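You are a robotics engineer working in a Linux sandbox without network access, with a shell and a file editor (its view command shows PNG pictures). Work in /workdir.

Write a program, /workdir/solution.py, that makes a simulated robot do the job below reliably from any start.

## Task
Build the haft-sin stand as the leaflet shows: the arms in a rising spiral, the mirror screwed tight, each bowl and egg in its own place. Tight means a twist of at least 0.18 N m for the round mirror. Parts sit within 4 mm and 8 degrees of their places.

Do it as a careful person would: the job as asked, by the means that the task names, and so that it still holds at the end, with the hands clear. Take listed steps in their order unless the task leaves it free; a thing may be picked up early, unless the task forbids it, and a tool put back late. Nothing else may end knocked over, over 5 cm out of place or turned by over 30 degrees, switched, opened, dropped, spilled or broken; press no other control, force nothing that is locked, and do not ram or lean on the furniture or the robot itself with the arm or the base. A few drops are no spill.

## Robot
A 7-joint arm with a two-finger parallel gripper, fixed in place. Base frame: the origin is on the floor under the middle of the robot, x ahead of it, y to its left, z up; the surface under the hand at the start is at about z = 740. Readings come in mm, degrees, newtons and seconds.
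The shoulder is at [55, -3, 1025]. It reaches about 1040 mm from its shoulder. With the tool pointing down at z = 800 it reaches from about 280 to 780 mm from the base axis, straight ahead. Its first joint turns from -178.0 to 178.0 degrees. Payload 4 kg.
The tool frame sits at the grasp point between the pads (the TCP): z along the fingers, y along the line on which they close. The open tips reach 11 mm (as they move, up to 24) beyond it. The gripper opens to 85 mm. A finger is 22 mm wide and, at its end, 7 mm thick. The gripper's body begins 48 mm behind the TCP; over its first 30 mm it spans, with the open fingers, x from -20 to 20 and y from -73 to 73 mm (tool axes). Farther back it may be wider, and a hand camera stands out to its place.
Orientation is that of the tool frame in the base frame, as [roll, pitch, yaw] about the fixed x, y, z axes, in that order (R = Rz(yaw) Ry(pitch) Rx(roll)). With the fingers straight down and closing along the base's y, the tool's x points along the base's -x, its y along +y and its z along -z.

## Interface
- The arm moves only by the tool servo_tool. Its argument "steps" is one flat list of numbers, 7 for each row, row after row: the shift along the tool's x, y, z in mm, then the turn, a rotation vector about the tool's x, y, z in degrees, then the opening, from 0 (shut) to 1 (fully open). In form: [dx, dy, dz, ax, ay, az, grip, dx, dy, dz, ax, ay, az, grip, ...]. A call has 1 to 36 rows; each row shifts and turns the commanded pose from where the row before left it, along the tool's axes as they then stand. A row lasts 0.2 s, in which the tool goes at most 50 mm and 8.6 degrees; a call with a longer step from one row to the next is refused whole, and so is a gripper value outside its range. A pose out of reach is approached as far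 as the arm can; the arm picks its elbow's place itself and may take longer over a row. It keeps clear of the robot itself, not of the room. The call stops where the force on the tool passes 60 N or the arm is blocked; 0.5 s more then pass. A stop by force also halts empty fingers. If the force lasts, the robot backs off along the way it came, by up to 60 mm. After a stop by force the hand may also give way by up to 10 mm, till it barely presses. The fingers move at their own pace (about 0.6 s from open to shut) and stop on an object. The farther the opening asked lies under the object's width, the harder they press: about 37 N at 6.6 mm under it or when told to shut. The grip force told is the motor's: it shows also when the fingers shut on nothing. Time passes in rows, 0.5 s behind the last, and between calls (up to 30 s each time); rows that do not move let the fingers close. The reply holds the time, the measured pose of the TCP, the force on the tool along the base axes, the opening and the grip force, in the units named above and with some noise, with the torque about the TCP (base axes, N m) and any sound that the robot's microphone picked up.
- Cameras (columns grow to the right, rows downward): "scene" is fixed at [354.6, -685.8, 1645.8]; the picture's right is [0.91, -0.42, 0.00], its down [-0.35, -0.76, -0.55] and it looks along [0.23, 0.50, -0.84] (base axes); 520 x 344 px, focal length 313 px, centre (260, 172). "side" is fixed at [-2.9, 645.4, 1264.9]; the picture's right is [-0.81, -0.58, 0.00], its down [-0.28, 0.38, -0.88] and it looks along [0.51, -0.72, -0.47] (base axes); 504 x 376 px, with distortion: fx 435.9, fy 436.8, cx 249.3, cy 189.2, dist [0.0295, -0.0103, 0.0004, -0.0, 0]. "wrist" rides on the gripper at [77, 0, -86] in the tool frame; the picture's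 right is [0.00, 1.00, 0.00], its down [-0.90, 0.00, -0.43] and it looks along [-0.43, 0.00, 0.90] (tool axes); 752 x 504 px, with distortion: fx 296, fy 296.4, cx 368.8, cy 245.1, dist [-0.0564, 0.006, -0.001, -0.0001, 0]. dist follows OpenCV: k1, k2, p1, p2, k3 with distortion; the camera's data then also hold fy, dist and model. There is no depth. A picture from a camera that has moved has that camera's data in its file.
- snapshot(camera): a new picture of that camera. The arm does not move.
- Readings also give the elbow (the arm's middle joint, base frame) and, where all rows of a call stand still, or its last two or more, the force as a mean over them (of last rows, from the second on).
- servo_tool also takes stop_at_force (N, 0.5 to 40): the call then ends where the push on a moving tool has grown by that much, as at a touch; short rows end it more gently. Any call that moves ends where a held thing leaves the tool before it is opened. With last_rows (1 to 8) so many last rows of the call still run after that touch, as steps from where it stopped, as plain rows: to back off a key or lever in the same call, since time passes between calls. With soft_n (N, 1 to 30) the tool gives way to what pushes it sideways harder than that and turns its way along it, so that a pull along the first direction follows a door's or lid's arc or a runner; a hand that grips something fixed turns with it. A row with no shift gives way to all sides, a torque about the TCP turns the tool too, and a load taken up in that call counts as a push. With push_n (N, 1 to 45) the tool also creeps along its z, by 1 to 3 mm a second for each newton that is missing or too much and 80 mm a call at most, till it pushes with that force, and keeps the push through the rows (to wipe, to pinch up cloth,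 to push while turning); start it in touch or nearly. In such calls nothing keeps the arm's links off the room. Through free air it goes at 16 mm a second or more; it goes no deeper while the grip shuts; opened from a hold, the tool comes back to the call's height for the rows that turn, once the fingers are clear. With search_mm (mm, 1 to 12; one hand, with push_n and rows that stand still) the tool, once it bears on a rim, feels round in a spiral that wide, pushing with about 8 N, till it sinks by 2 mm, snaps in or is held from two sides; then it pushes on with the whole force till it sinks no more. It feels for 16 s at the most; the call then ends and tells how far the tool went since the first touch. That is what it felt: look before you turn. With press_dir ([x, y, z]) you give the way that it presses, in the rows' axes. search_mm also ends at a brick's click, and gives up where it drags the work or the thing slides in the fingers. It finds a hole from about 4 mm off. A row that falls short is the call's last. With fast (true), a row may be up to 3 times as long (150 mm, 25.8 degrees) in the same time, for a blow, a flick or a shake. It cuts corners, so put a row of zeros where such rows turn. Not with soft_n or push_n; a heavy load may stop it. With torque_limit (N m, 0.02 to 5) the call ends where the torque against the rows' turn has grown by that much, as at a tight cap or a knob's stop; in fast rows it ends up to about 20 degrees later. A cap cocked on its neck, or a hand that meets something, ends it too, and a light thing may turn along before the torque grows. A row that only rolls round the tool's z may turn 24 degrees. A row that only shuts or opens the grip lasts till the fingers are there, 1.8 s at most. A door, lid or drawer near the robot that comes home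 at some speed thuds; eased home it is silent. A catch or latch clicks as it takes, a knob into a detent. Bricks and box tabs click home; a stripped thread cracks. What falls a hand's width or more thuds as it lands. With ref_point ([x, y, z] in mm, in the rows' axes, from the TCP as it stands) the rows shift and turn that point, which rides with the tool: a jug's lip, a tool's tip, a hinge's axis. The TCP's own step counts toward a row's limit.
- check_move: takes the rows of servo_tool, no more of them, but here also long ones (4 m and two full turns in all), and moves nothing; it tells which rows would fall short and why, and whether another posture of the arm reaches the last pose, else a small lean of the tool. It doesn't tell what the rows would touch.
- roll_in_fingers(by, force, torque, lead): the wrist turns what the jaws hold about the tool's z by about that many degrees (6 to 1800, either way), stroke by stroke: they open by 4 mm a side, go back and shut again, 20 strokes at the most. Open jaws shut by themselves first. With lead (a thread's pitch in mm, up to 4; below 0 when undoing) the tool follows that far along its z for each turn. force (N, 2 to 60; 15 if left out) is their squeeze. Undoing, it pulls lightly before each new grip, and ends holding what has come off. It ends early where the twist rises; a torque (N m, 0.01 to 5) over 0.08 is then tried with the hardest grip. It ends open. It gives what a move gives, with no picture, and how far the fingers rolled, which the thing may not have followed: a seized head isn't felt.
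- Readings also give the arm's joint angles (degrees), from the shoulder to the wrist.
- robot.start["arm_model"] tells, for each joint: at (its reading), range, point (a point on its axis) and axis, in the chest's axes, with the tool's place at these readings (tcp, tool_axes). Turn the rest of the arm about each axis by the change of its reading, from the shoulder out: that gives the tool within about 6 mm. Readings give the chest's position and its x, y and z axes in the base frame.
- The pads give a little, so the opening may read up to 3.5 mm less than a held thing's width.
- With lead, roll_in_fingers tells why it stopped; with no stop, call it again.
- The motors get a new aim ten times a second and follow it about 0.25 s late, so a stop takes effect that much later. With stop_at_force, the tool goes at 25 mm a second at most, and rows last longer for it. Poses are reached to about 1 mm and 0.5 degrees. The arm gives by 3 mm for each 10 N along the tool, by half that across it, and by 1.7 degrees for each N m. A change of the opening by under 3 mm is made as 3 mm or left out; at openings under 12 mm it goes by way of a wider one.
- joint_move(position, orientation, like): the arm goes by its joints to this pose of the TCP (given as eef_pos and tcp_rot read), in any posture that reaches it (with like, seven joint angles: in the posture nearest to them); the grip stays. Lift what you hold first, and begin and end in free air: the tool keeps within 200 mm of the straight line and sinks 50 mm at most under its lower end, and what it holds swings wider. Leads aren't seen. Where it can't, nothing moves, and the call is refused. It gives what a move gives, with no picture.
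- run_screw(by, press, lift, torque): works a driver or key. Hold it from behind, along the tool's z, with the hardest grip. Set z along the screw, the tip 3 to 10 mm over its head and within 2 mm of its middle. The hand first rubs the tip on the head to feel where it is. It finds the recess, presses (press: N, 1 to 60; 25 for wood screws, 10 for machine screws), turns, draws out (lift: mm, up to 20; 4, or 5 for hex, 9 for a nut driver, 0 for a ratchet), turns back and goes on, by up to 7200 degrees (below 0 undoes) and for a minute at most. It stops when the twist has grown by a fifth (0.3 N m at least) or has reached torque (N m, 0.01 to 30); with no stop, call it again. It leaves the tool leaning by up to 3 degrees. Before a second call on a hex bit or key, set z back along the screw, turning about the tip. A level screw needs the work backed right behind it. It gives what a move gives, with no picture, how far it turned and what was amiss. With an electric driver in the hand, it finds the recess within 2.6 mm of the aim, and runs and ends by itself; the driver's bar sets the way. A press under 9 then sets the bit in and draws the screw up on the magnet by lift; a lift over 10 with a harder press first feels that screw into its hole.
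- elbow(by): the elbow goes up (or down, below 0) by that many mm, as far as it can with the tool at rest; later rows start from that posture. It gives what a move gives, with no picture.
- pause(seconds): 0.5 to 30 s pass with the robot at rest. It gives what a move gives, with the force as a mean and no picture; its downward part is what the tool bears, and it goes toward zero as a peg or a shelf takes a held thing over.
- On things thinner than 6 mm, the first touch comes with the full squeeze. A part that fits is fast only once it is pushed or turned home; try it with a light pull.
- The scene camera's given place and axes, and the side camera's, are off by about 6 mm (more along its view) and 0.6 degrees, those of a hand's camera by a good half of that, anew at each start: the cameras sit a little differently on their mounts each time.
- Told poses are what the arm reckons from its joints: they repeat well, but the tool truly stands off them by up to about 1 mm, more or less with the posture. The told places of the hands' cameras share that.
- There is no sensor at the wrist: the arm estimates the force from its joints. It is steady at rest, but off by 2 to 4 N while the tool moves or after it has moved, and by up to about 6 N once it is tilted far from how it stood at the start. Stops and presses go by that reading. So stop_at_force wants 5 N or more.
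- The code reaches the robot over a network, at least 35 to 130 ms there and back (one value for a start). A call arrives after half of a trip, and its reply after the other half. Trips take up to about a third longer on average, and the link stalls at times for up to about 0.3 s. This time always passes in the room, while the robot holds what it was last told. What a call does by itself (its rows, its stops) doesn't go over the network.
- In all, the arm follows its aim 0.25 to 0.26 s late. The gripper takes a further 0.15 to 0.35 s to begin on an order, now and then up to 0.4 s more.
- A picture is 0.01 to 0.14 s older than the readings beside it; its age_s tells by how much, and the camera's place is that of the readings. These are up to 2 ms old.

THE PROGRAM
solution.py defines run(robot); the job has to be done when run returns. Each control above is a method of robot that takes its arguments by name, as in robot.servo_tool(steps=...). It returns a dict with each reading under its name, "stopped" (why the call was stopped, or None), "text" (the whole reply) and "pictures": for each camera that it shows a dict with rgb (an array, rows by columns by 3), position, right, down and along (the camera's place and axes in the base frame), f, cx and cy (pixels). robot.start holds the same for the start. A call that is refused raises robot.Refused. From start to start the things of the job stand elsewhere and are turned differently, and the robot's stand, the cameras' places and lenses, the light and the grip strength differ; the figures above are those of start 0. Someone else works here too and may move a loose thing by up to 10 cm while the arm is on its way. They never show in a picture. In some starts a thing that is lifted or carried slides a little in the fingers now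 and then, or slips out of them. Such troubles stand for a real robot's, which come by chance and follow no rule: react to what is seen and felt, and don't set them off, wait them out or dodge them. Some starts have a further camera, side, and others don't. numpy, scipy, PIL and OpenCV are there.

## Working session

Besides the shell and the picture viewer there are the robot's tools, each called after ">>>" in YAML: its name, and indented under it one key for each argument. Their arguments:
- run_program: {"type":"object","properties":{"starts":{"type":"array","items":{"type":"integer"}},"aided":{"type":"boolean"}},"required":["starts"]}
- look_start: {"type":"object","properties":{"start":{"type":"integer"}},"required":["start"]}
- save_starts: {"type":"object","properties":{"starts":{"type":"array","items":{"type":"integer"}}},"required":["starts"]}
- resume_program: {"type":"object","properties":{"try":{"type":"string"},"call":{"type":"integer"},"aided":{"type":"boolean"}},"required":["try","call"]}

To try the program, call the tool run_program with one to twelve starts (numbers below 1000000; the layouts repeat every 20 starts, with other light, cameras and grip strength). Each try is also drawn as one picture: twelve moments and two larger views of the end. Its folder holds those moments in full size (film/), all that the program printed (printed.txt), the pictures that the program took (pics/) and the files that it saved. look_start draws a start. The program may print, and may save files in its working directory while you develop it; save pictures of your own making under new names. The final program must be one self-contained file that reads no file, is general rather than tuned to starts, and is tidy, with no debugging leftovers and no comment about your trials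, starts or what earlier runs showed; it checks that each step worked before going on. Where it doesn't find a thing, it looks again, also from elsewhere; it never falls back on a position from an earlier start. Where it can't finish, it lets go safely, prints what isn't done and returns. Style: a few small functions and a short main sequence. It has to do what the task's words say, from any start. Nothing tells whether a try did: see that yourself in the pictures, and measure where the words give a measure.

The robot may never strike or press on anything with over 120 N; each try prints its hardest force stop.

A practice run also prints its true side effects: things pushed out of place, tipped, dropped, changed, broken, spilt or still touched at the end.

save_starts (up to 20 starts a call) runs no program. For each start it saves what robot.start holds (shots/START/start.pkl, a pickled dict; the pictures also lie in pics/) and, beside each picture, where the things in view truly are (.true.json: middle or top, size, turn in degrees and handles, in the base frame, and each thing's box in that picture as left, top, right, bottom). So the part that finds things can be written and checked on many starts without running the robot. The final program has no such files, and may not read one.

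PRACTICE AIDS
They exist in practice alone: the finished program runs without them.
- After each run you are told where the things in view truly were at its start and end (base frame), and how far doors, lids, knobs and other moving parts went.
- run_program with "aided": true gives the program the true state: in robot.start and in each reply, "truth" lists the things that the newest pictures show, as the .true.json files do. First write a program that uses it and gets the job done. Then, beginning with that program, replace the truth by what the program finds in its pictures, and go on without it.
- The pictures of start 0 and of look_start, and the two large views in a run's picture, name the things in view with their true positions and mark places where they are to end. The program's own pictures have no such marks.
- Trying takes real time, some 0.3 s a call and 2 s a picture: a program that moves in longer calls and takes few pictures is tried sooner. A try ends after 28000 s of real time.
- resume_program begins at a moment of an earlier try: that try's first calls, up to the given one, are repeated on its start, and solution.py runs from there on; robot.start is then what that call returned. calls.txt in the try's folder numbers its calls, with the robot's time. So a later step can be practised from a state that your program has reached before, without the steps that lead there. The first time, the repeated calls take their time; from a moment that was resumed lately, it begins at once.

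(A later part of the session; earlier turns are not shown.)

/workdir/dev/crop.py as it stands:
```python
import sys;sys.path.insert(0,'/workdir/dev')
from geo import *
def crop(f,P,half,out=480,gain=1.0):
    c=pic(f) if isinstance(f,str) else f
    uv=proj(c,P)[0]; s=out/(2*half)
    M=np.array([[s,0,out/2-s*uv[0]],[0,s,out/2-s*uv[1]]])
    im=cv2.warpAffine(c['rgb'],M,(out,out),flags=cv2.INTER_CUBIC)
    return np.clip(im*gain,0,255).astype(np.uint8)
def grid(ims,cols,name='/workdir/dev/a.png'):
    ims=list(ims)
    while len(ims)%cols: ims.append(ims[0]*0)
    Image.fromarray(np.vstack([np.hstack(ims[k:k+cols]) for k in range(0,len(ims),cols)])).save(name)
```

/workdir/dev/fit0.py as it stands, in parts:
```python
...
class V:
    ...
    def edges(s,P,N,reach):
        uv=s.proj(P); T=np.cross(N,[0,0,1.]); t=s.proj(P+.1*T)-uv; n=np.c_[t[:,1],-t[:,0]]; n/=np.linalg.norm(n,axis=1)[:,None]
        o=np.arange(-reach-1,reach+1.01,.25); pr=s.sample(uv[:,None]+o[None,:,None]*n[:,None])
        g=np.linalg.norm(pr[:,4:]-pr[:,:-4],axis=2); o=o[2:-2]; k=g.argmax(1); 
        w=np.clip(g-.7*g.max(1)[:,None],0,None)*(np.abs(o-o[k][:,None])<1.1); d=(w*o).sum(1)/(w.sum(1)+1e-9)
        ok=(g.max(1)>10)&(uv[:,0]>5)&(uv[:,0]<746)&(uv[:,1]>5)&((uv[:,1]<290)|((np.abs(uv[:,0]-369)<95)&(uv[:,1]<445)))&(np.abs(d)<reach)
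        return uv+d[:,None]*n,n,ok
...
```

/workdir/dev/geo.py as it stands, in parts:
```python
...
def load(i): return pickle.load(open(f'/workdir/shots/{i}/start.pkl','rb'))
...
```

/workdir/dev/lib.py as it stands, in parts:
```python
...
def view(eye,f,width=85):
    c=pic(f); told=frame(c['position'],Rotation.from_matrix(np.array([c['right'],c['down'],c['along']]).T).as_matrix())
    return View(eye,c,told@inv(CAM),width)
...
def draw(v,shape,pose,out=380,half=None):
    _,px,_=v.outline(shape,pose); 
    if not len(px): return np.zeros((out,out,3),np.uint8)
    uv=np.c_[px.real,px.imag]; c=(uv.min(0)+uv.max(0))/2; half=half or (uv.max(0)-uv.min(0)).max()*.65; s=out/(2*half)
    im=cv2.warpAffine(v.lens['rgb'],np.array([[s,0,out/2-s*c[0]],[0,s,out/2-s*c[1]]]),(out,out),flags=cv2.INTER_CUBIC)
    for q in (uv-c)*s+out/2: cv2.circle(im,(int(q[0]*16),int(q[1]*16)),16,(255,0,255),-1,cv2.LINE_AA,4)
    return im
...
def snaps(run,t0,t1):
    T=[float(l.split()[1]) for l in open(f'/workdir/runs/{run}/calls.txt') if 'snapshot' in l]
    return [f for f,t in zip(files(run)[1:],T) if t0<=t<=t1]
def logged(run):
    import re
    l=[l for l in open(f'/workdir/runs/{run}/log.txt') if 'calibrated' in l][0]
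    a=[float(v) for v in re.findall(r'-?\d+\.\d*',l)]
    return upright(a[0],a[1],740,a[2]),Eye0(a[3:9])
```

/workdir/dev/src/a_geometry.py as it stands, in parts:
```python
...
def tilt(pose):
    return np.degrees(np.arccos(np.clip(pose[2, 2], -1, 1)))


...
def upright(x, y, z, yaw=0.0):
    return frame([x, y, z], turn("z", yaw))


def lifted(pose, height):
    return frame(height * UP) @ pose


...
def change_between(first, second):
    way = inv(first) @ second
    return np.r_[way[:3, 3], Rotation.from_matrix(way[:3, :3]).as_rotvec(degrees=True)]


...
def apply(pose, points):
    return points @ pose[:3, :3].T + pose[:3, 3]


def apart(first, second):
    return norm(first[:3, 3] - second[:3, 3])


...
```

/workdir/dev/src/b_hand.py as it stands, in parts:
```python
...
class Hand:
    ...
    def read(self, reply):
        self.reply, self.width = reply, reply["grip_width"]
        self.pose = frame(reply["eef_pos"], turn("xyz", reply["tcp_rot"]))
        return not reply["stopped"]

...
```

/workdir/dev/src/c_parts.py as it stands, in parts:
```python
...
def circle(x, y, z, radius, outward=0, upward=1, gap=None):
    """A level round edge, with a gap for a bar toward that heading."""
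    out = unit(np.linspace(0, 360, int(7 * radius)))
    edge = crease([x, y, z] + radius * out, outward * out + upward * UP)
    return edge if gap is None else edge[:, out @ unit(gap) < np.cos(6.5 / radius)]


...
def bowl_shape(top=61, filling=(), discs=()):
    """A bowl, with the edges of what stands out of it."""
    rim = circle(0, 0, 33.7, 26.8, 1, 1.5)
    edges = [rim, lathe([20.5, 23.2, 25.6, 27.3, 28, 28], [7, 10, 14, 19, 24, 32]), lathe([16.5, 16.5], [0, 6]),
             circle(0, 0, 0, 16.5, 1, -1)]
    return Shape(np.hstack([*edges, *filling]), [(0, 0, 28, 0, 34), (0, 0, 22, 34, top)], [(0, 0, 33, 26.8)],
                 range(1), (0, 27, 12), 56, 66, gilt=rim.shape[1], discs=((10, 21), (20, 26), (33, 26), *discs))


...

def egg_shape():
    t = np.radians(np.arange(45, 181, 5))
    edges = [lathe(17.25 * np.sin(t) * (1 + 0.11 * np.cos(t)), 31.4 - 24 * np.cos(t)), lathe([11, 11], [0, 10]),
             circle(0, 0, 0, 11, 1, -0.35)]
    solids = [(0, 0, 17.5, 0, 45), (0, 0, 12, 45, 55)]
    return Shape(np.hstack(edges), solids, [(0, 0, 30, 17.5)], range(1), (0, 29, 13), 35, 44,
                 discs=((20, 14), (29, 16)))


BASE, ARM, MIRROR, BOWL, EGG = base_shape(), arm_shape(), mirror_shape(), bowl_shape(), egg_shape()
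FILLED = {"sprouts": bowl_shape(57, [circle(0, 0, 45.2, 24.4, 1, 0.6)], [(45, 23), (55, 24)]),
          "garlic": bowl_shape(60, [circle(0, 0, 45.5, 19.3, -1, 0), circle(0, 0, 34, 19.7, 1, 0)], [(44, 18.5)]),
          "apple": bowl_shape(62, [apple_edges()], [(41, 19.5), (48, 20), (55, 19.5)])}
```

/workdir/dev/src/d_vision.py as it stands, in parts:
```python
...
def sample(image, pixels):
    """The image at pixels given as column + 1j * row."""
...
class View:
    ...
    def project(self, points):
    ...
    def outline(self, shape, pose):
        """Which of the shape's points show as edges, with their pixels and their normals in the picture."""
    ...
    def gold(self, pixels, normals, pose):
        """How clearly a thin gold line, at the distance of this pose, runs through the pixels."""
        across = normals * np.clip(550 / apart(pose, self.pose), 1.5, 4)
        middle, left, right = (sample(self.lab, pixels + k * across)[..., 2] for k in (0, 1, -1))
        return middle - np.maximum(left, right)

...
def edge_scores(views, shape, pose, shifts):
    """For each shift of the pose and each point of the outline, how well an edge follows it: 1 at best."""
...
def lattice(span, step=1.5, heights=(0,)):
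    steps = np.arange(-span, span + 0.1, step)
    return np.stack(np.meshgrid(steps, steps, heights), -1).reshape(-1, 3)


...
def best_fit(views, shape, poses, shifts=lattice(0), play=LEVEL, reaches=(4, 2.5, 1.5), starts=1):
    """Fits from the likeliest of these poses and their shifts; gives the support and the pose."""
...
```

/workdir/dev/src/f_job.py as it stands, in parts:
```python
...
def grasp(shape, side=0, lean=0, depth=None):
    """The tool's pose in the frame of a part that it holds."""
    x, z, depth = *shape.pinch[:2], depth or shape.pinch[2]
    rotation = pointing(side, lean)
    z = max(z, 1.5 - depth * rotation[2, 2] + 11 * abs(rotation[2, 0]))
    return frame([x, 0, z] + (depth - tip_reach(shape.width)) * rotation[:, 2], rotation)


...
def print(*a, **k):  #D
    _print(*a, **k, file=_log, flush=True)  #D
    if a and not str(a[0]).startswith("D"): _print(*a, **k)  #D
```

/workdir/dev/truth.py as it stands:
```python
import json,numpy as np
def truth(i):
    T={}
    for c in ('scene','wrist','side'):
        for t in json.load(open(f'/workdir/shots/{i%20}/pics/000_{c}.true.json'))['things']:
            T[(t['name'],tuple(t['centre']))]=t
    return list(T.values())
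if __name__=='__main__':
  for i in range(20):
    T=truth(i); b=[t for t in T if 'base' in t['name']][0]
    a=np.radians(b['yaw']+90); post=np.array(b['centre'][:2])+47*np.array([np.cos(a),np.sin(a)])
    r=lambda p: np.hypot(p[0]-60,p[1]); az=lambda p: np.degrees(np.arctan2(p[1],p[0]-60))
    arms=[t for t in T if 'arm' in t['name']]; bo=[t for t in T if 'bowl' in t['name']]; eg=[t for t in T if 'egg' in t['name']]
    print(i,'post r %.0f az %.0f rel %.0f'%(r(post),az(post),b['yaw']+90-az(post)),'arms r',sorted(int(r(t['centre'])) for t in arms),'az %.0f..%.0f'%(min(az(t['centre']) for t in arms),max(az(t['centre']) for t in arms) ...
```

```bash
cd /workdir; cat dev/lib.py; cat dev/w15.py; ls runs | tail -8; grep -n -E "Trouble|inspect|sits|pick (sprouts|samanu|senjed|garlic|apple|sumac|coins|.* egg)|placed|time" runs/036_start9/log.txt | tail -90
```

```text
import sys,glob,json,time; sys.path.insert(0,'/workdir/dev')
exec(compile("".join(l for f in sorted(glob.glob("/workdir/dev/src/*.py")) for l in open(f) if not (l.startswith(("_log","_print","def print","    _print","    if a and not")))),"solution.py","exec"))
from geo import pic
from crop import grid
from truth import truth
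np.set_printoptions(precision=2,suppress=True,linewidth=160)
class Eye0: 
    def __init__(s,e=None): s.mount=np.eye(4) if e is None else nudge(np.array(e))
CAM=frame([77,0,-86],Rotation.from_matrix(np.array([[0,1,0],[-.9026,0,-.4305],[-.4305,0,.9026]]).T).as_matrix())
def view(eye,f,width=85):
    c=pic(f); told=frame(c['position'],Rotation.from_matrix(np.array([c['right'],c['down'],c['along']]).T).as_matrix())
    return View(eye,c,told@inv(CAM),width)
def files(run): return sorted(glob.glob(f'/workdir/runs/{run}/pics/*wrist.png'),key=lambda f:int(f.split('/')[-1].split('_')[0]))
def draw(v,shape,pose,out=380,half=None):
    _,px,_=v.outline(shape,pose); 
    if not len(px): return np.zeros((out,out,3),np.uint8)
    uv=np.c_[px.real,px.imag]; c=(uv.min(0)+uv.max(0))/2; half=half or (uv.max(0)-uv.min(0)).max()*.65; s=out/(2*half)
    im=cv2.warpAffine(v.lens['rgb'],np.array([[s,0,out/2-s*c[0]],[0,s,out/2-s*c[1]]]),(out,out),flags=cv2.INTER_CUBIC)
    for q in (uv-c)*s+out/2: cv2.circle(im,(int(q[0]*16),int(q[1]*16)),16,(255,0,255),-1,cv2.LINE_AA,4)
    return im
def xyyaw(p): return np.array([*p[:3,3],heading(p[:3,0])])
def six(p): return np.r_[p[:3,3],Rotation.from_matrix(p[:3,:3]).as_rotvec(degrees=True)]
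def snaps(run,t0,t1):
    T=[float(l.split()[1]) for l in open(f'/workdir/runs/{run}/calls.txt') if 'snapshot' in l]
    return [f for f,t in zip(files(run)[1:],T) if t0<=t<=t1]
def logged(run):
    import re
    l=[l for l in open(f'/workdir/runs/{run}/log.txt') if 'calibrated' in l][0]
    a=[float(v) for v in re.findall(r'-?\d+\.\d*',l)]
    return upright(a[0],a[1],740,a[2]),Eye0(a[3:9])
from lib import *
ims=[]
for run,t0,t1,pos in (('036_start16',1944,1975,(686,250.7)),('036_start5',1941,1990,(654,312))):
    B,e=logged(run); v=view(e,snaps(run,t0,t1)[1]); p=upright(*pos,746)
    s,q=best_fit([v],BOWL,[p],lattice(6)); print(s,q[:3,3],support([v],BOWL,p))
    sc=edge_scores([v],BOWL,p,lattice(0))[0]; seen=v.outline(BOWL,p)[0]; g=seen<BOWL.gilt; print(g.sum(),sc[g].mean(),(~g).sum(),sc[~g].mean())
    ims+=[draw(v,BOWL,p,400),draw(v,BOWL,q,400)]
run='036_start16'; B,e=logged(run); F=snaps(run,2420,2501); v=view(e,F[4],34)
for lean in (-18,18):
    pose=v.tool@inv(grasp(EGG,0,lean)); print(tilt(pose))
    if tilt(pose)<3: break
print(support([v],EGG,pose),evidence([v],EGG,pose))
for z in range(-14,4,2):
    s,q=best_fit([v],EGG,[lifted(pose,z)],lattice(3),(1.5,.5,0,0,0,0)); print(z,round(s,2),evidence([v],EGG,q),change_between(pose,q)[:3])
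    if z in(-12,0): ims.append(draw(v,EGG,q,400,half=90))
ims+=[cv2.resize(pic(F[5])['rgb'][50:450,170:570],(400,400)),cv2.resize(pic(F[3])['rgb'][50:450,170:570],(400,400))]
grid(ims,4)
033_start16
034_start10
035_start16
035_start5
035_start9
036_start16
036_start5
036_start9
18:Trouble: a move was stopped (stopped in row 3: the held thing left the tool; the commanded pose is now the measured one)
19:D time 242.8 [546.6  19.4 926.5] 0.0
20:D inspect 0.91 [ 0.2 -0.1  0. ]
37:D inspect 0.91 [ 0.   0.1 -0. ]
56:D   placed 0.39 [ 0.6 -0.2  0.   0.   0.  -0.8]
69:D   placed 0.61 [ 0.   0.1  0.   0.   0.  -0.3]
82:D   placed 0.64 [ 0.2 -0.   0.   0.   0.   0.2]
95:D   placed 0.55 [-1.8 -0.   0.   0.   0.  -0.3]
108:D   placed 0.59 [-1.5 -0.1  0.   0.   0.  -0.2]
121:D   placed 0.64 [ 0.3 -0.3  0.   0.   0.   0.3]
134:D   placed 0.54 [ 1.3 -0.6  0.   0.   0.   0.7]
155:D inspect 0.87 [ 0.3  1.  -0.4]
163:D   sits the mirror 0.62 [-0.3 -0.  -2.5]
164:D pick sprouts 2.9 [535. -35. 781. 180.   0. 165.] 1804.6
175:D   placed 0.72 [ 1.1  0.5  0.   0.   0.  -0. ]
176:D pick samanu 0.5 [569. -23. 781. 180.   0. 163.] 1892.5
187:D   placed 0.74 [ 1.6 -0.5  0.   0.   0.   0. ]
188:D pick senjed 1.5 [ 412.  -33.  781.  180.    0. -137.] 1961.6
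199:D   placed 0.7 [1.4 0.  0.  0.  0.  0. ]
200:D pick garlic 2.9 [ 656.  -37.  781.  180.    0. -113.] 2061.8
211:D   placed 0.63 [ 0.8 -0.   0.   0.   0.   0. ]
212:D pick apple 1.3 [ 590.  -42.  781.  180.    0. -128.] 2145.8
223:D   placed 0.7 [ 1.3  0.3  0.   0.   0.  -0. ]
224:D pick sumac 0.6 [ 607.  -30.  781.  180.    0. -140.] 2226.2
234:D   placed 0.68 [ 1.7 -0.5  0.   0.   0.  -0. ]
235:D pick coins 0.6 [488. -27. 781. 180.   0. 167.] 2314.4
246:D   placed 0.67 [ 1.1 -0.3  0.   0.   0.   0. ]
247:D pick yellow egg 0.9 [349. -38. 785. 180.   0. 168.] 2387.9
258:D   placed 0.82 [ 1.2 -0.4  0.   0.   0.   0. ]
259:D pick blue egg 1.9 [ 488.  -56.  785.  180.    6. -164.] 2456.2
270:D   placed 0.76 [-0.3  0.   0.   0.   0.  -0. ]
271:D pick red egg 3.1 [ 437.  -51.  785.  180.    6. -169.] 2546.0
282:D   placed 0.74 [-1.1  0.4  0.   0.   0.   0. ]
283:D pick pink egg 0.8 [ 391.  -45.  785.  180.    0. -115.] 2639.3
296:D   placed 0.75 [ 0.1 -0.1  0.   0.   0.  -0. ]
297:D inspect 0.77 [-0.2  0.3 -0. ]
298:D   sits the mirror 0.63 [-0.1 -0.1 -2.6]
299:D   sits sprouts 0.72 [ 0.3  0.3 -6.9]
300:D   sits samanu 0.67 [-0.  -0.6 -3.1]
301:D   sits senjed 0.72 [ 0.5 -0.2 -1.1]
302:D   sits garlic 0.78 [ 0.2 -0.3 -2.5]
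303:D   sits apple 0.81 [-0.3 -0.3 -3.1]
304:D   sits sumac 0.8 [-0.4  0.4 -2.4]
305:D   sits coins 0.71 [-0.2 -0.5 -2.2]
306:D   sits yellow egg 0.82 [ 0.3 -0.5 -0.4]
307:D   sits blue egg 0.76 [ 2.1 -0.  -9.2]
308:D   sits red egg 0.79 [ 1.4 -0.3 -4.9]
309:D   sits pink egg 0.82 [ 0.2 -0.3 -0.5]
310:D inspect 0.77 [-0.1 -0.1 -0. ]
312:D   sits the mirror 0.62 [-0.1 -0.1 -2.4]
313:D   sits sprouts 0.72 [-0.4 -0.   5.4]
314:D   sits samanu 0.66 [ 0.1 -0.7 -1.5]
315:D   sits senjed 0.71 [ 0.5 -0.3 -1.1]
316:D   sits garlic 0.79 [ 0.2 -0.3 -2.5]
317:D   sits apple 0.8 [-0.4 -0.4 -3.3]
318:D   sits sumac 0.8 [-0.3  0.5 -1.9]
319:D   sits coins 0.72 [-0.2 -0.3 -2. ]
320:D   sits yellow egg 0.83 [ 0.3 -0.6 -0.4]
321:D   sits blue egg 0.73 [ 0.6 -0.3 -4.6]
322:D   sits red egg 0.8 [ 1.5 -0.4 -4.9]
323:D   sits pink egg 0.83 [-0.1 -0.5  0.3]
336:D pick sprouts 61.3 [ 448.    3.  818.  174.    5. -124.] 3083.0
344:D inspect 0.62 [ 0.3 -0.1 -0. ]
346:D   sits the mirror 0.62 [-0.2 -0.  -2.1]
347:D   sits samanu 0.68 [ 0.1 -0.7 -1.7]
348:D   sits senjed 0.72 [ 0.4 -0.2 -1.2]
349:D   sits garlic 0.79 [ 0.3 -0.2 -2.1]
350:D   sits apple 0.8 [-0.3 -0.2 -2.9]
351:D   sits sumac 0.79 [-0.3  0.6 -1.7]
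352:D   sits coins 0.71 [-0.2 -0.4 -1.7]
353:D   sits yellow egg 0.85 [ 0.5 -0.7 -0.9]
354:D   sits pink egg 0.83 [-0.1 -0.3 -0. ]
366:D pick sprouts 2.9 [516.  50. 781. 180.   6. 100.] 3455.0
377:D   placed 0.78 [ 2.1 -0.3  0.   0.   0.   0. ]
378:D inspect 0.58 [ 0.5 -0.1 -0.1]
379:Trouble: the base is not where it was
380:D time 3598.7 [ 557.3   80.8 1022.2] 66.2
381:D inspect 0.58 [ 0.5 -0.1 -0. ]
382:D inspect 0.57 [ 0.1 -0.   0. ]
383:Trouble: the base is not where it was
384:D time 3740.1 [ 556.9   80.8 1021.7] 85.3
385:D inspect 0.58 [ 0.1 -0.2  0. ]
386:D inspect 0.16 [ 0.1 -0.1 -0.1]
387:Trouble: the base is not where it was
388:D time 3887.4 [ 516.7   88.4 1021.8] 85.3
389:D inspect 0.17 [ 0.  -0.  -0.1]
390:Trouble: a pose is out of reach
391:D time 3968.9 [ 516.4   87.8 1021.3] 85.3
```

```bash
cd /workdir/dev; ls -t *.py | head -8; cat w16.py 2>/dev/null; cat w17.py 2>/dev/null; python -c "
import pickle
P=pickle.load(open('picks.pkl','rb'))
for k,v in P.items(): print(k,len(v),[ (x[0],len(x[1])) for x in v]); 
print(P['sumac'][0])"
```

```text
w17.py
w16.py
w15.py
plan20.py
w14.py
w13.py
w12.py
w7.py
from lib import *
import re,pickle
# collect pick views (3 each) of bowls and eggs with their located poses
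data={}
for run in ('036_start16','036_start9','036_start5'):
    B,e=logged(run); L=open(f'/workdir/runs/{run}/log.txt').read().split('\n'); T=truth(int(run.split('start')[1]))
    for i,l in enumerate(L):
        m=re.match(r'D pick (\w+(?: egg)?) [\d.]+ \[.*\] ([\d.]+)',l)
        if not m or m[1] not in COLOURS: continue
        name,t=m[1],float(m[2]); S=EGG if 'egg' in name else FILLED.get(name,BOWL)
        ok=L[i+4].startswith('D   grip')
        if not ok: continue
        F=snaps(run,t+1.5,t+200)[:5]; w=float(L[i+4].split()[2])
        V=[view(e,f,wd) for f,wd in zip(F,(85,S.gap,S.gap,w,S.gap))]
        tool=V[2].tool; p=tool[:3,3]+8*tool[:3,2]
        s,q=best_fit(V[:3],S,[upright(*p[:2],746)],lattice(4.5))
        data.setdefault(name,[]).append((run,F,w,q)); print(run,name,round(s,2),q[:2,3]-p[:2])
pickle.dump(data,open('picks.pkl','wb'))
from lib import *
import pickle
data=pickle.load(open('picks.pkl','rb')); ims=[]
E={r:logged(r)[1] for r in ('036_start16','036_start9','036_start5')}
for name in ['samanu','senjed','sumac','coins','sprouts','garlic','apple','egg']:
    items=sum([data[k] for k in data if name in k],[])
    egg=name=='egg'; R=np.arange(8,22,.25) if egg else np.arange(16,30,.25); Z=np.arange(10,56,.5) if egg else np.arange(18,41,.25)
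    tot=np.zeros((len(Z),len(R))); n=0
    for run,F,w,q in items:
        for f in F[:3]:
            v=view(E[run],f,66); c=apply(inv(q),v.pose[:3,3]); a=heading(c)+(np.arange(-70,71,5) if egg else np.arange(80,281,5))
            P=R[None,:,None,None]*unit(a)+Z[:,None,None,None]*UP; px=v.project(apply(q,P)); ah=v.project(apply(q,P+.2*unit(a+90)))
            nn=1j*np.exp(1j*np.angle(ah-px)); sh=px.shape; px=px.reshape(len(Z),-1); nn=nn.reshape(px.shape)
            g=norm(sample(v.lab,px+nn/2)-sample(v.lab,px-nn/2),axis=2)*sample(v.free,px)
            tot+=np.minimum(g,8).reshape(sh).mean(2); n+=1
    tot/=n; pk=np.argwhere((tot==maximum_filter(tot,7))); pk=pk[np.argsort(-tot[tuple(pk.T)])[:5]]
    print(name,n,[(float(R[j]),float(Z[i]),round(float(tot[i,j]),1)) for i,j in pk])
    im=cv2.applyColorMap(np.uint8(255*tot[::-1]/tot.max()),cv2.COLORMAP_VIRIDIS)[...,::-1]; ims.append(cv2.resize(im,(400,400),interpolation=cv2.INTER_NEAREST))
grid(ims,4)
sprouts 5 [('036_start16', 5), ('036_start9', 5), ('036_start9', 5), ('036_start9', 5), ('036_start5', 5)]
samanu 3 [('036_start16', 5), ('036_start9', 5), ('036_start5', 5)]
senjed 3 [('036_start16', 5), ('036_start9', 5), ('036_start5', 5)]
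garlic 3 [('036_start16', 5), ('036_start9', 5), ('036_start5', 5)]
apple 3 [('036_start16', 5), ('036_start9', 5), ('036_start5', 5)]
sumac 2 [('036_start16', 5), ('036_start9', 5)]
coins 2 [('036_start16', 5), ('036_start9', 5)]
yellow egg 2 [('036_start16', 5), ('036_start9', 5)]
blue egg 2 [('036_start16', 5), ('036_start9', 5)]
red egg 1 [('036_start9', 5)]
pink egg 1 [('036_start9', 5)]
('036_start16', ['/workdir/runs/036_start16/pics/1220_wrist.png', '/workdir/runs/036_start16/pics/1224_wrist.png', '/workdir/runs/036_start16/pics/1227_wrist.png', '/workdir/runs/036_start16/pics/1243_wrist.png', '/workdir/runs/036_start16/pics/1251_wrist.png'], 55.6, array([[  1.        ,   0.        ,   0.        , 686.17255266],
       [  0.        ,   1.        ,   0.        , 250.54026251],
       [  0.        ,   0.        ,   1.        , 746.        ],
       [  0.        ,   0.        ,   0.        ,   1.        ]]))
```

```bash
cd /workdir/dev; cat > w18.py <<'E'
from lib import *
import pickle
data=pickle.load(open('picks.pkl','rb')); ims=[]
E={r:logged(r)[1] for r in ('036_start16','036_start9','036_start5')}
def crop(v,p,half=None,out=300):
    c=v.project(apply(p,np.array([[0,0,28.]])))[0]; half=half or 42*296/apart(v.pose,lifted(p,28)); s=out/(2*half)
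    return cv2.warpAffine(v.lens['rgb'],np.array([[s,0,out/2-s*c.real],[0,s,out/2-s*c.imag]]),(out,out),flags=cv2.INTER_CUBIC)
for name in ['sumac','samanu','coins','blue egg','yellow egg']:
    for run,F,w,q in data[name][:2]:
        for f in (F[0],F[2]):
            ims.append(crop(view(E[run],f,66),q))
grid(ims,4)
E
OMP_NUM_THREADS=1 python w18.py
```

```text
(no output)
```

View /workdir/dev/a.png

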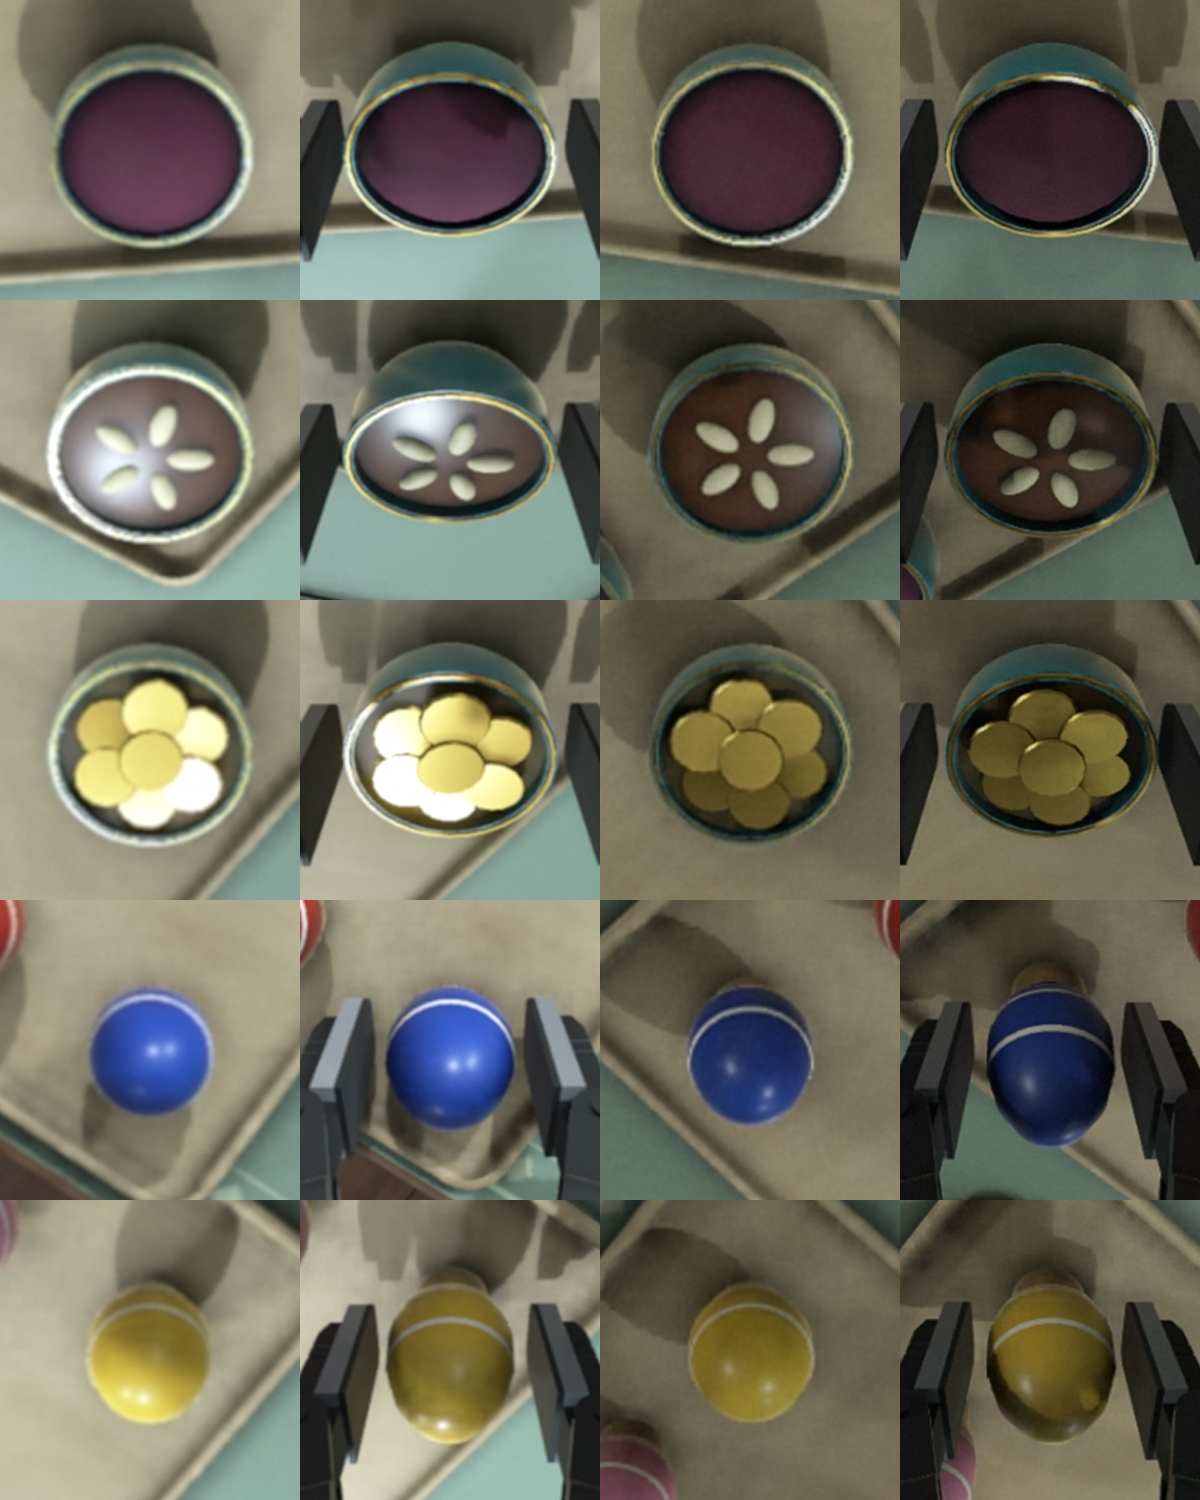

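```bash
cd /workdir; for r in 036_start16 036_start9 036_start5; do echo $r; grep -E "pick |hold|lower|placed|search" runs/$r/log.txt | sed -e 's/D *//' | awk '/^pick/{printf "\n%s %s lean %s: ",$2,$3,$(NF-2)} /^hold/{printf "%s | ",$0} /^lower/{printf "lower %s | ",$2} /^search/{printf "SEARCH | "} /^placed/{printf "%s",$0}' | grep -v "^an arm" | tr -s ' ' | cut -c1-170; echo; done
```

```text
036_start16

the mirror lean 0.: hold [0.57] [-0.2 0.8 -0.8 0. ] 28.1 | lower 5.7 | SEARCH | lower -1.4 | 
sprouts 1.9 lean 6.: hold [0.77] [-2.5 0.3 -2.3 0. ] 55.3 | lower -3.9 | placed 0.5 [-0.5 -0.3 0. 0. 0. 0. ]
samanu 4.6 lean 12.: hold [0.79] [ 0.5 0.7 -0. -0. ] 55.3 | lower -2.4 | placed 0.66 [ 0.9 -0.1 0. 0. 0. -0. ]
senjed 1.5 lean 0.: hold [0.72] [ 0.7 -0.4 -0.6 0. ] 54.7 | lower -2.4 | placed 0.57 [ 0.7 -0.7 0. 0. 0. 0. ]
garlic 3.8 lean 12.: hold [0.61] [-1.3 -0.1 -0.7 0. ] 55.9 | lower -2.6 | placed 0.6 [ 1.6 -0.2 0. 0. 0. -0. ]
apple 4.9 lean 12.: hold [0.69] [ 0.1 0.1 -0.8 -0. ] 55.9 | lower 2.6 | placed 0.64 [ 1.7 -0.6 0. 0. 0. -0. ]
sumac 5.7 lean -18.: 
sumac 0.0 lean 0.: hold [0.74] [ 0. -0.2 -0. -0. ] 55.6 | lower -2.2 | placed 0.6 [0.3 0.4 0. 0. 0. 0. ]
coins 1.4 lean 0.: hold [0.75] [ 1. -0.6 0.8 -0. ] 54.7 | lower -1.4 | placed 0.59 [ 0.5 -0.9 0. 0. 0. -0. ]
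yellow egg lean 0.: hold [0.69] [ 1.2 -0.8 0.8 0. ] 34.0 | lower 0.8 | placed 0.86 [-0.6 0.7 0. 0. 0. 0. ]
blue egg lean -18.: hold [0.81] [ -5.8 -0.9 -12.2 0. ] 34.0 | lower -2.4 | placed 0.05 [ 1.3 0.4 0. 0. 0. -0. ]
garlic 6.6 lean 7.: 

036_start9

the mirror lean 0.: hold [0.5] [ 0.7 0.7 0.8 -0. ] 28.1 | lower -0.1 | 
sprouts 2.9 lean 0.: hold [0.71] [-1.4 0.3 -1.5 0. ] 55.4 | lower -3.5 | placed 0.72 [ 1.1 0.5 0. 0. 0. -0. ]
samanu 0.5 lean 0.: hold [0.73] [-0. 1. -0.5 0. ] 55.4 | lower -1.9 | placed 0.74 [ 1.6 -0.5 0. 0. 0. 0. ]
senjed 1.5 lean 0.: hold [0.7] [-0.4 0.8 -0.3 0. ] 54.7 | lower -2.1 | placed 0.7 [1.4 0. 0. 0. 0. 0. ]
garlic 2.9 lean 0.: hold [0.62] [-0.5 0.6 -1.4 -0. ] 54.7 | lower -2.8 | placed 0.63 [ 0.8 -0. 0. 0. 0. 0. ]
apple 1.3 lean 0.: hold [0.66] [-1.7 0.6 -0.3 0. ] 54.7 | lower -2.5 | placed 0.7 [ 1.3 0.3 0. 0. 0. -0. ]
sumac 0.6 lean 0.: hold [0.75] [-0.5 0.3 0.1 -0. ] 54.7 | lower -1.9 | placed 0.68 [ 1.7 -0.5 0. 0. 0. -0. ]
coins 0.6 lean 0.: hold [0.73] [0.1 0.8 0. 0. ] 55.4 | lower -1.8 | placed 0.67 [ 1.1 -0.3 0. 0. 0. 0. ]
yellow egg lean 0.: hold [0.64] [-1.8 0.8 -1.2 -0. ] 32.8 | lower -1.1 | placed 0.82 [ 1.2 -0.4 0. 0. 0. 0. ]
blue egg lean 6.: hold [0.75] [-0.5 0.3 0.6 -0. ] 33.1 | lower -0.0 | placed 0.76 [-0.3 0. 0. 0. 0. -0. ]
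red egg lean 6.: hold [0.56] [-0. 0.5 0.1 -0. ] 33.1 | lower 0.0 | placed 0.74 [-1.1 0.4 0. 0. 0. 0. ]
pink egg lean 0.: hold [0.66] [-3.2 0.5 -1.6 -0. ] 33.8 | lower 8.5 | SEARCH | lower -1.2 | placed 0.75 [ 0.1 -0.1 0. 0. 0. -0. ]
sprouts 61.3 lean 5.: lower -1.8 | 
sprouts 2.9 lean 6.: hold [0.78] [-0.6 0.3 -1. 0. ] 55.4 | lower -3.7 | placed 0.78 [ 2.1 -0.3 0. 0. 0. 0. ]

036_start5

the mirror lean 0.: hold [0.41] [-0.6 -0.7 -0.5 -0. ] 27.9 | lower -0.3 | 
sprouts 1.9 lean 0.: hold [0.72] [-1.9 -0.1 -1.8 0. ] 55.3 | lower -4.0 | placed 0.78 [1.3 0.2 0. 0. 0. 0. ]
samanu 0.4 lean 0.: hold [0.73] [ 0. -0.5 -0.2 0. ] 55.3 | lower -2.5 | placed 0.61 [ 1.2 -0.5 0. 0. 0. -0. ]
senjed 0.1 lean 0.: hold [0.68] [ 0.1 -0.5 0.9 -0. ] 56.0 | lower -2.1 | placed 0.61 [ 1.4 -0.5 0. 0. 0. -0. ]
garlic 4.9 lean 12.: hold [0.53] [-0.6 -0.6 -0.3 -0. ] 55.7 | lower -2.0 | placed 0.62 [1.7 0.2 0. 0. 0. 0. ]
apple 5.4 lean -18.: hold [0.72] [-0.3 0.6 -1.4 0. ] 55.7 | lower -4.1 | placed 0.62 [ 0.4 0.3 0. 0. 0. -0. ]
sumac 7.5 lean -24.: 
sumac 7.5 lean -24.: 
sumac 7.5 lean -24.: 
sumac 7.5 lean -24.: 
sumac 7.5 lean -24.: 
```

```bash
cd /workdir/dev; cp -r src src_v2; python - <<'E'
import re
def sub(f,a,b):
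    s=open(f).read(); assert s.count(a)==1,(f,a,s.count(a)); open(f,'w').write(s.replace(a,b))
sub('src/c_parts.py','''             circle(0, 0, 0, 16.5, 1, -1)]''','''             circle(0, 0, 0, 16.5, 1, -1), circle(0, 0, 33.5, 25.5)]''')
sub('src/c_parts.py','''             circle(0, 0, 0, 11, 1, -0.35)]
''','''             circle(0, 0, 0, 11, 1, -0.35)]
    edges += [circle(0, 0, z, radius, 1, slope) for z, radius, slope in STRIPES]
''')
sub('src/c_parts.py','''def egg_shape():''','''STRIPES = (37.5, 16.1, 0.27), (35.8, 16.5, 0.2), (24.5, 17.1, -0.1)
def egg_shape():''')
sub('src/d_vision.py','''        middle, left, right = (sample(self.lab, pixels + k * across)[..., 2] for k in (0, 1, -1))
        return middle - np.maximum(left, right)''','''        middle, left, right = (sample(self.lab, pixels + k * across)[..., ::2] for k in (0, 1, -1))
        return (middle - np.maximum(left, right)).max(-1)''')
E
cat > w19.py <<'E'
import sys
from lib import *
import pickle
data=pickle.load(open('picks.pkl','rb'))
E={r:logged(r)[1] for r in ('036_start16','036_start9','036_start5')}
for name in data:
    S=EGG if 'egg' in name else FILLED.get(name,BOWL)
    for run,F,w,q in data[name]:
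        V=[view(E[run],f,wd) for f,wd in zip(F,(85,S.gap,S.gap,w,S.gap))]
        s,p=best_fit(V[:3],S,[q],lattice(1.5)); one=[best_fit([v],S,[q],lattice(6)) for v in V[:3]]
        pose=V[3].tool@inv(V[2].tool)@p
        # the last slide before the grip is small: take the grasp's nominal
        lean=min(range(-24,25,6),key=lambda l:tilt(V[3].tool@inv(grasp(S,0,l)))); pose=V[3].tool@inv(grasp(S,0,lean))
        sl=[lifted(pose,z) for z in np.arange(-14,3,1.5)]
        a=best_fit([V[3]],S,sl,lattice(3),(1.5,.5,1.5,0,0,0),starts=4)
        b=best_fit([V[3]],S,sl,lattice(0),(0,.5,1.5,0,0,0),starts=3)
        print(f"{name:10s}{run[9:]:3s}{lean:4d} {s:.2f}",(p-q)[:2,3].round(1),np.round([o[0] for o in one],2),np.round([apart(o[1],p) for o in one],1),'| free %.2f'%a[0],change_between(pose,a[1])[:3].round(1),'z %.2f'%b[0],change_between(pose,b[1])[1:3].round(1))
for run,t0,t1,pos in (('036_start16',1944,1975,(686,250.7)),('036_start5',1941,1990,(654,312))):
    B,e=logged(run); p=upright(*pos,746)
    for f,wd in zip(snaps(run,t0,t1)[:2],(85,66)):
        v=view(e,f,wd); s,q=best_fit([v],BOWL,[p],lattice(6)); print(round(s,2),q[:3,3])
E
OMP_NUM_THREADS=1 python w19.py
```

```text
sprouts   16   -6 0.80 [-0.1  0.3] [0.81 0.81 0.76] [0.1 0.1 0. ] | free 0.78 [-0.4  0.1 -0.9] z 0.81 [ 0.  -0.3]
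sprouts   9     0 0.75 [-0.1  0.1] [0.76 0.75 0.75] [0.2 0.3 0. ] | free 0.73 [-0.2  0.1 -1.1] z 0.73 [ 0.1 -0.7]
sprouts   9     6 0.25 [ 1.2 -0.1] [0.57 0.41 0.22] [6.3 7.1 0.5] | free 0.07 [  0.    2.8 -15.2] z 0.01 [-0.7  5.1]
sprouts   9    -6 0.79 [ 0.  -0.1] [0.8  0.78 0.75] [0.1 0.  0.3] | free 0.80 [0.1 0.4 0.3] z 0.79 [0.3 0.1]
sprouts   5     0 0.76 [-0.1 -0. ] [0.73 0.77 0.76] [0.3 0.1 0.2] | free 0.76 [-0.6  0.4 -0.4] z 0.77 [0.3 0.5]
samanu    16  -12 0.85 [-0.1  0.4] [0.85 0.84 0.83] [0.2 0.2 0.4] | free 0.86 [ 0.9 -0.  -0.2] z 0.85 [-0. -1.]
samanu    9     0 0.81 [0.  0.1] [0.76 0.79 0.84] [0.1 0.1 0.1] | free 0.81 [-0.1  0.2 -0.6] z 0.81 [ 0.2 -0.6]
samanu    5     0 0.82 [-0.1  0. ] [0.75 0.82 0.84] [0.1 0.2 0.2] | free 0.82 [0.4 0.3 0.3] z 0.80 [ 0.2 -0.3]
senjed    16    0 0.85 [-0.3  0.1] [0.86 0.86 0.82] [0.2 0.  0.1] | free 0.79 [ 1.2  0.1 -0.2] z 0.78 [ 0.1 -1.2]
senjed    9     0 0.87 [-0. -0.] [0.87 0.86 0.85] [0.1 0.1 0.2] | free 0.75 [0.4 0.6 0.6] z 0.76 [0.3 0.2]
senjed    5     0 0.81 [-0.1  0. ] [0.76 0.81 0.83] [0.3 0.1 0.2] | free 0.75 [ 0.9 -0.   1.7] z 0.73 [-0.1  1.1]
garlic    16  -12 0.72 [0.2 0. ] [0.73 0.76 0.68] [0.1 0.2 0.1] | free 0.67 [0.1 0.1 0.1] z 0.67 [0.1 0. ]
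garlic    9     0 0.80 [-0. -0.] [0.83 0.81 0.75] [0.2 0.1 0.1] | free 0.66 [-0.3  0.2 -0.5] z 0.66 [ 0.2 -0.2]
garlic    5   -12 0.74 [0. 0.] [0.8  0.77 0.67] [0.1 0.1 0.1] | free 0.60 [0.2 0.2 0. ] z 0.60 [ 0.2 -0.2]
apple     16  -12 0.79 [0.  0.1] [0.8  0.79 0.77] [0.2 0.  0.2] | free 0.73 [-0.9  0.3 -6.1] z 0.69 [ 0.2 -5.7]
apple     9     0 0.81 [-0.1 -0.1] [0.81 0.81 0.81] [0.1 0.2 0.2] | free 0.69 [-1.   0.2  0.2] z 0.64 [0.4 2. ]
apple     5    18 0.68 [0.2 0.2] [0.6  0.67 0.71] [0.1 0.1 0. ] | free 0.76 [ 0.4  0.1 -0.8] z 0.75 [ 0.4 -2.4]
sumac     16    0 0.86 [ 0.1 -0. ] [0.85 0.84 0.85] [0.2 0.1 0.2] | free 0.81 [ 1.1 -0.   1. ] z 0.79 [-0.1 -0. ]
sumac     9     0 0.87 [-0.  -0.1] [0.88 0.87 0.86] [0.1 0.  0.2] | free 0.82 [0.2 0.2 0.3] z 0.80 [0.1 0.1]
coins     16    0 0.84 [-0.1  0.1] [0.84 0.84 0.82] [0.1 0.1 0.3] | free 0.83 [1.7 0.3 1.3] z 0.74 [ 0.5 -0.2]
coins     9     0 0.75 [0. 0.] [0.68 0.72 0.8 ] [0.  0.1 0.1] | free 0.83 [1.1 0.5 0.9] z 0.81 [ 0.1 -0.4]
yellow egg16    0 0.82 [0. 0.] [0.83 0.81 0.8 ] [0.4 0.2 0.1] | free 0.77 [1.  0.2 1. ] z 0.78 [ 0.1 -0.2]
yellow egg9     0 0.79 [ 0.2 -0.2] [0.83 0.81 0.73] [0.1 0.3 0. ] | free 0.71 [-0.1  0.2  0.1] z 0.72 [0.2 0.3]
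blue egg  16   18 0.94 [ 0.  -0.1] [0.91 0.92 0.93] [0.5 0.2 0.1] | free 0.81 [-0.3 -0.6 -2. ] z 0.83 [-0.3 -1.2]
blue egg  9    -6 0.86 [ 0.1 -0.1] [0.88 0.87 0.82] [0.2 0.1 0. ] | free 0.82 [-0.6  0.4  0.3] z 0.82 [0.3 0.9]
red egg   9    -6 0.82 [ 0.2 -0.2] [0.84 0.84 0.77] [0.1 0.3 0.1] | free 0.70 [-1.2  0.2 -1.3] z 0.69 [ 0.1 -0.1]
pink egg  9     0 0.84 [0.1 0. ] [0.84 0.83 0.82] [0.1 0.2 0. ] | free 0.74 [-0.   0.3  0.1] z 0.74 [ 0.2 -0.1]
0.0 [680.  244.7 746. ]
0.5 [687.16 250.38 746.  ]
0.0 [648. 306. 746.]
0.46 [654.18 312.35 746.  ]
```

```bash
cd /workdir/dev; cat > w20.py <<'E'
from lib import *
ims=[]
for run,t0,t1,pos in (('036_start16',1944,1975,(686,250.7)),('036_start5',1941,1990,(654,312))):
    B,e=logged(run); p=upright(*pos,746)
    v=view(e,snaps(run,t0,t1)[1],85); s,q=best_fit([v],BOWL,[p],lattice(6)); 
    sc=edge_scores([v],BOWL,q,lattice(0))[0]; seen=v.outline(BOWL,q)[0]; g=seen<BOWL.gilt; n=BOWL.edges.shape[1]-int(7*25.5)
    print(s,g.sum(),sc[g].mean(),(seen>=n).sum(),sc[seen>=n].mean(),(~g&(seen<n)).sum(),sc[~g&(seen<n)].mean())
    ims+=[draw(v,BOWL,q,500)]
    v.free[:]=0; c=v.project(apply(q,np.array([[0,0,30.]])))[0]; k=500/150
    ims+=[cv2.warpAffine(v.lens['rgb'],np.array([[k,0,250-k*c.real],[0,k,250-k*c.imag]]),(500,500),flags=cv2.INTER_CUBIC)]
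grid(ims,2)
E
OMP_NUM_THREADS=1 python w20.py
```

```text
0.4977756639438697 115 0.18596320569453773 76 0.8761778978555315 37 0.7569308326224162
0.4614236402093388 114 0.22996191859164508 67 0.8576437751023399 27 0.5409423597512909
```

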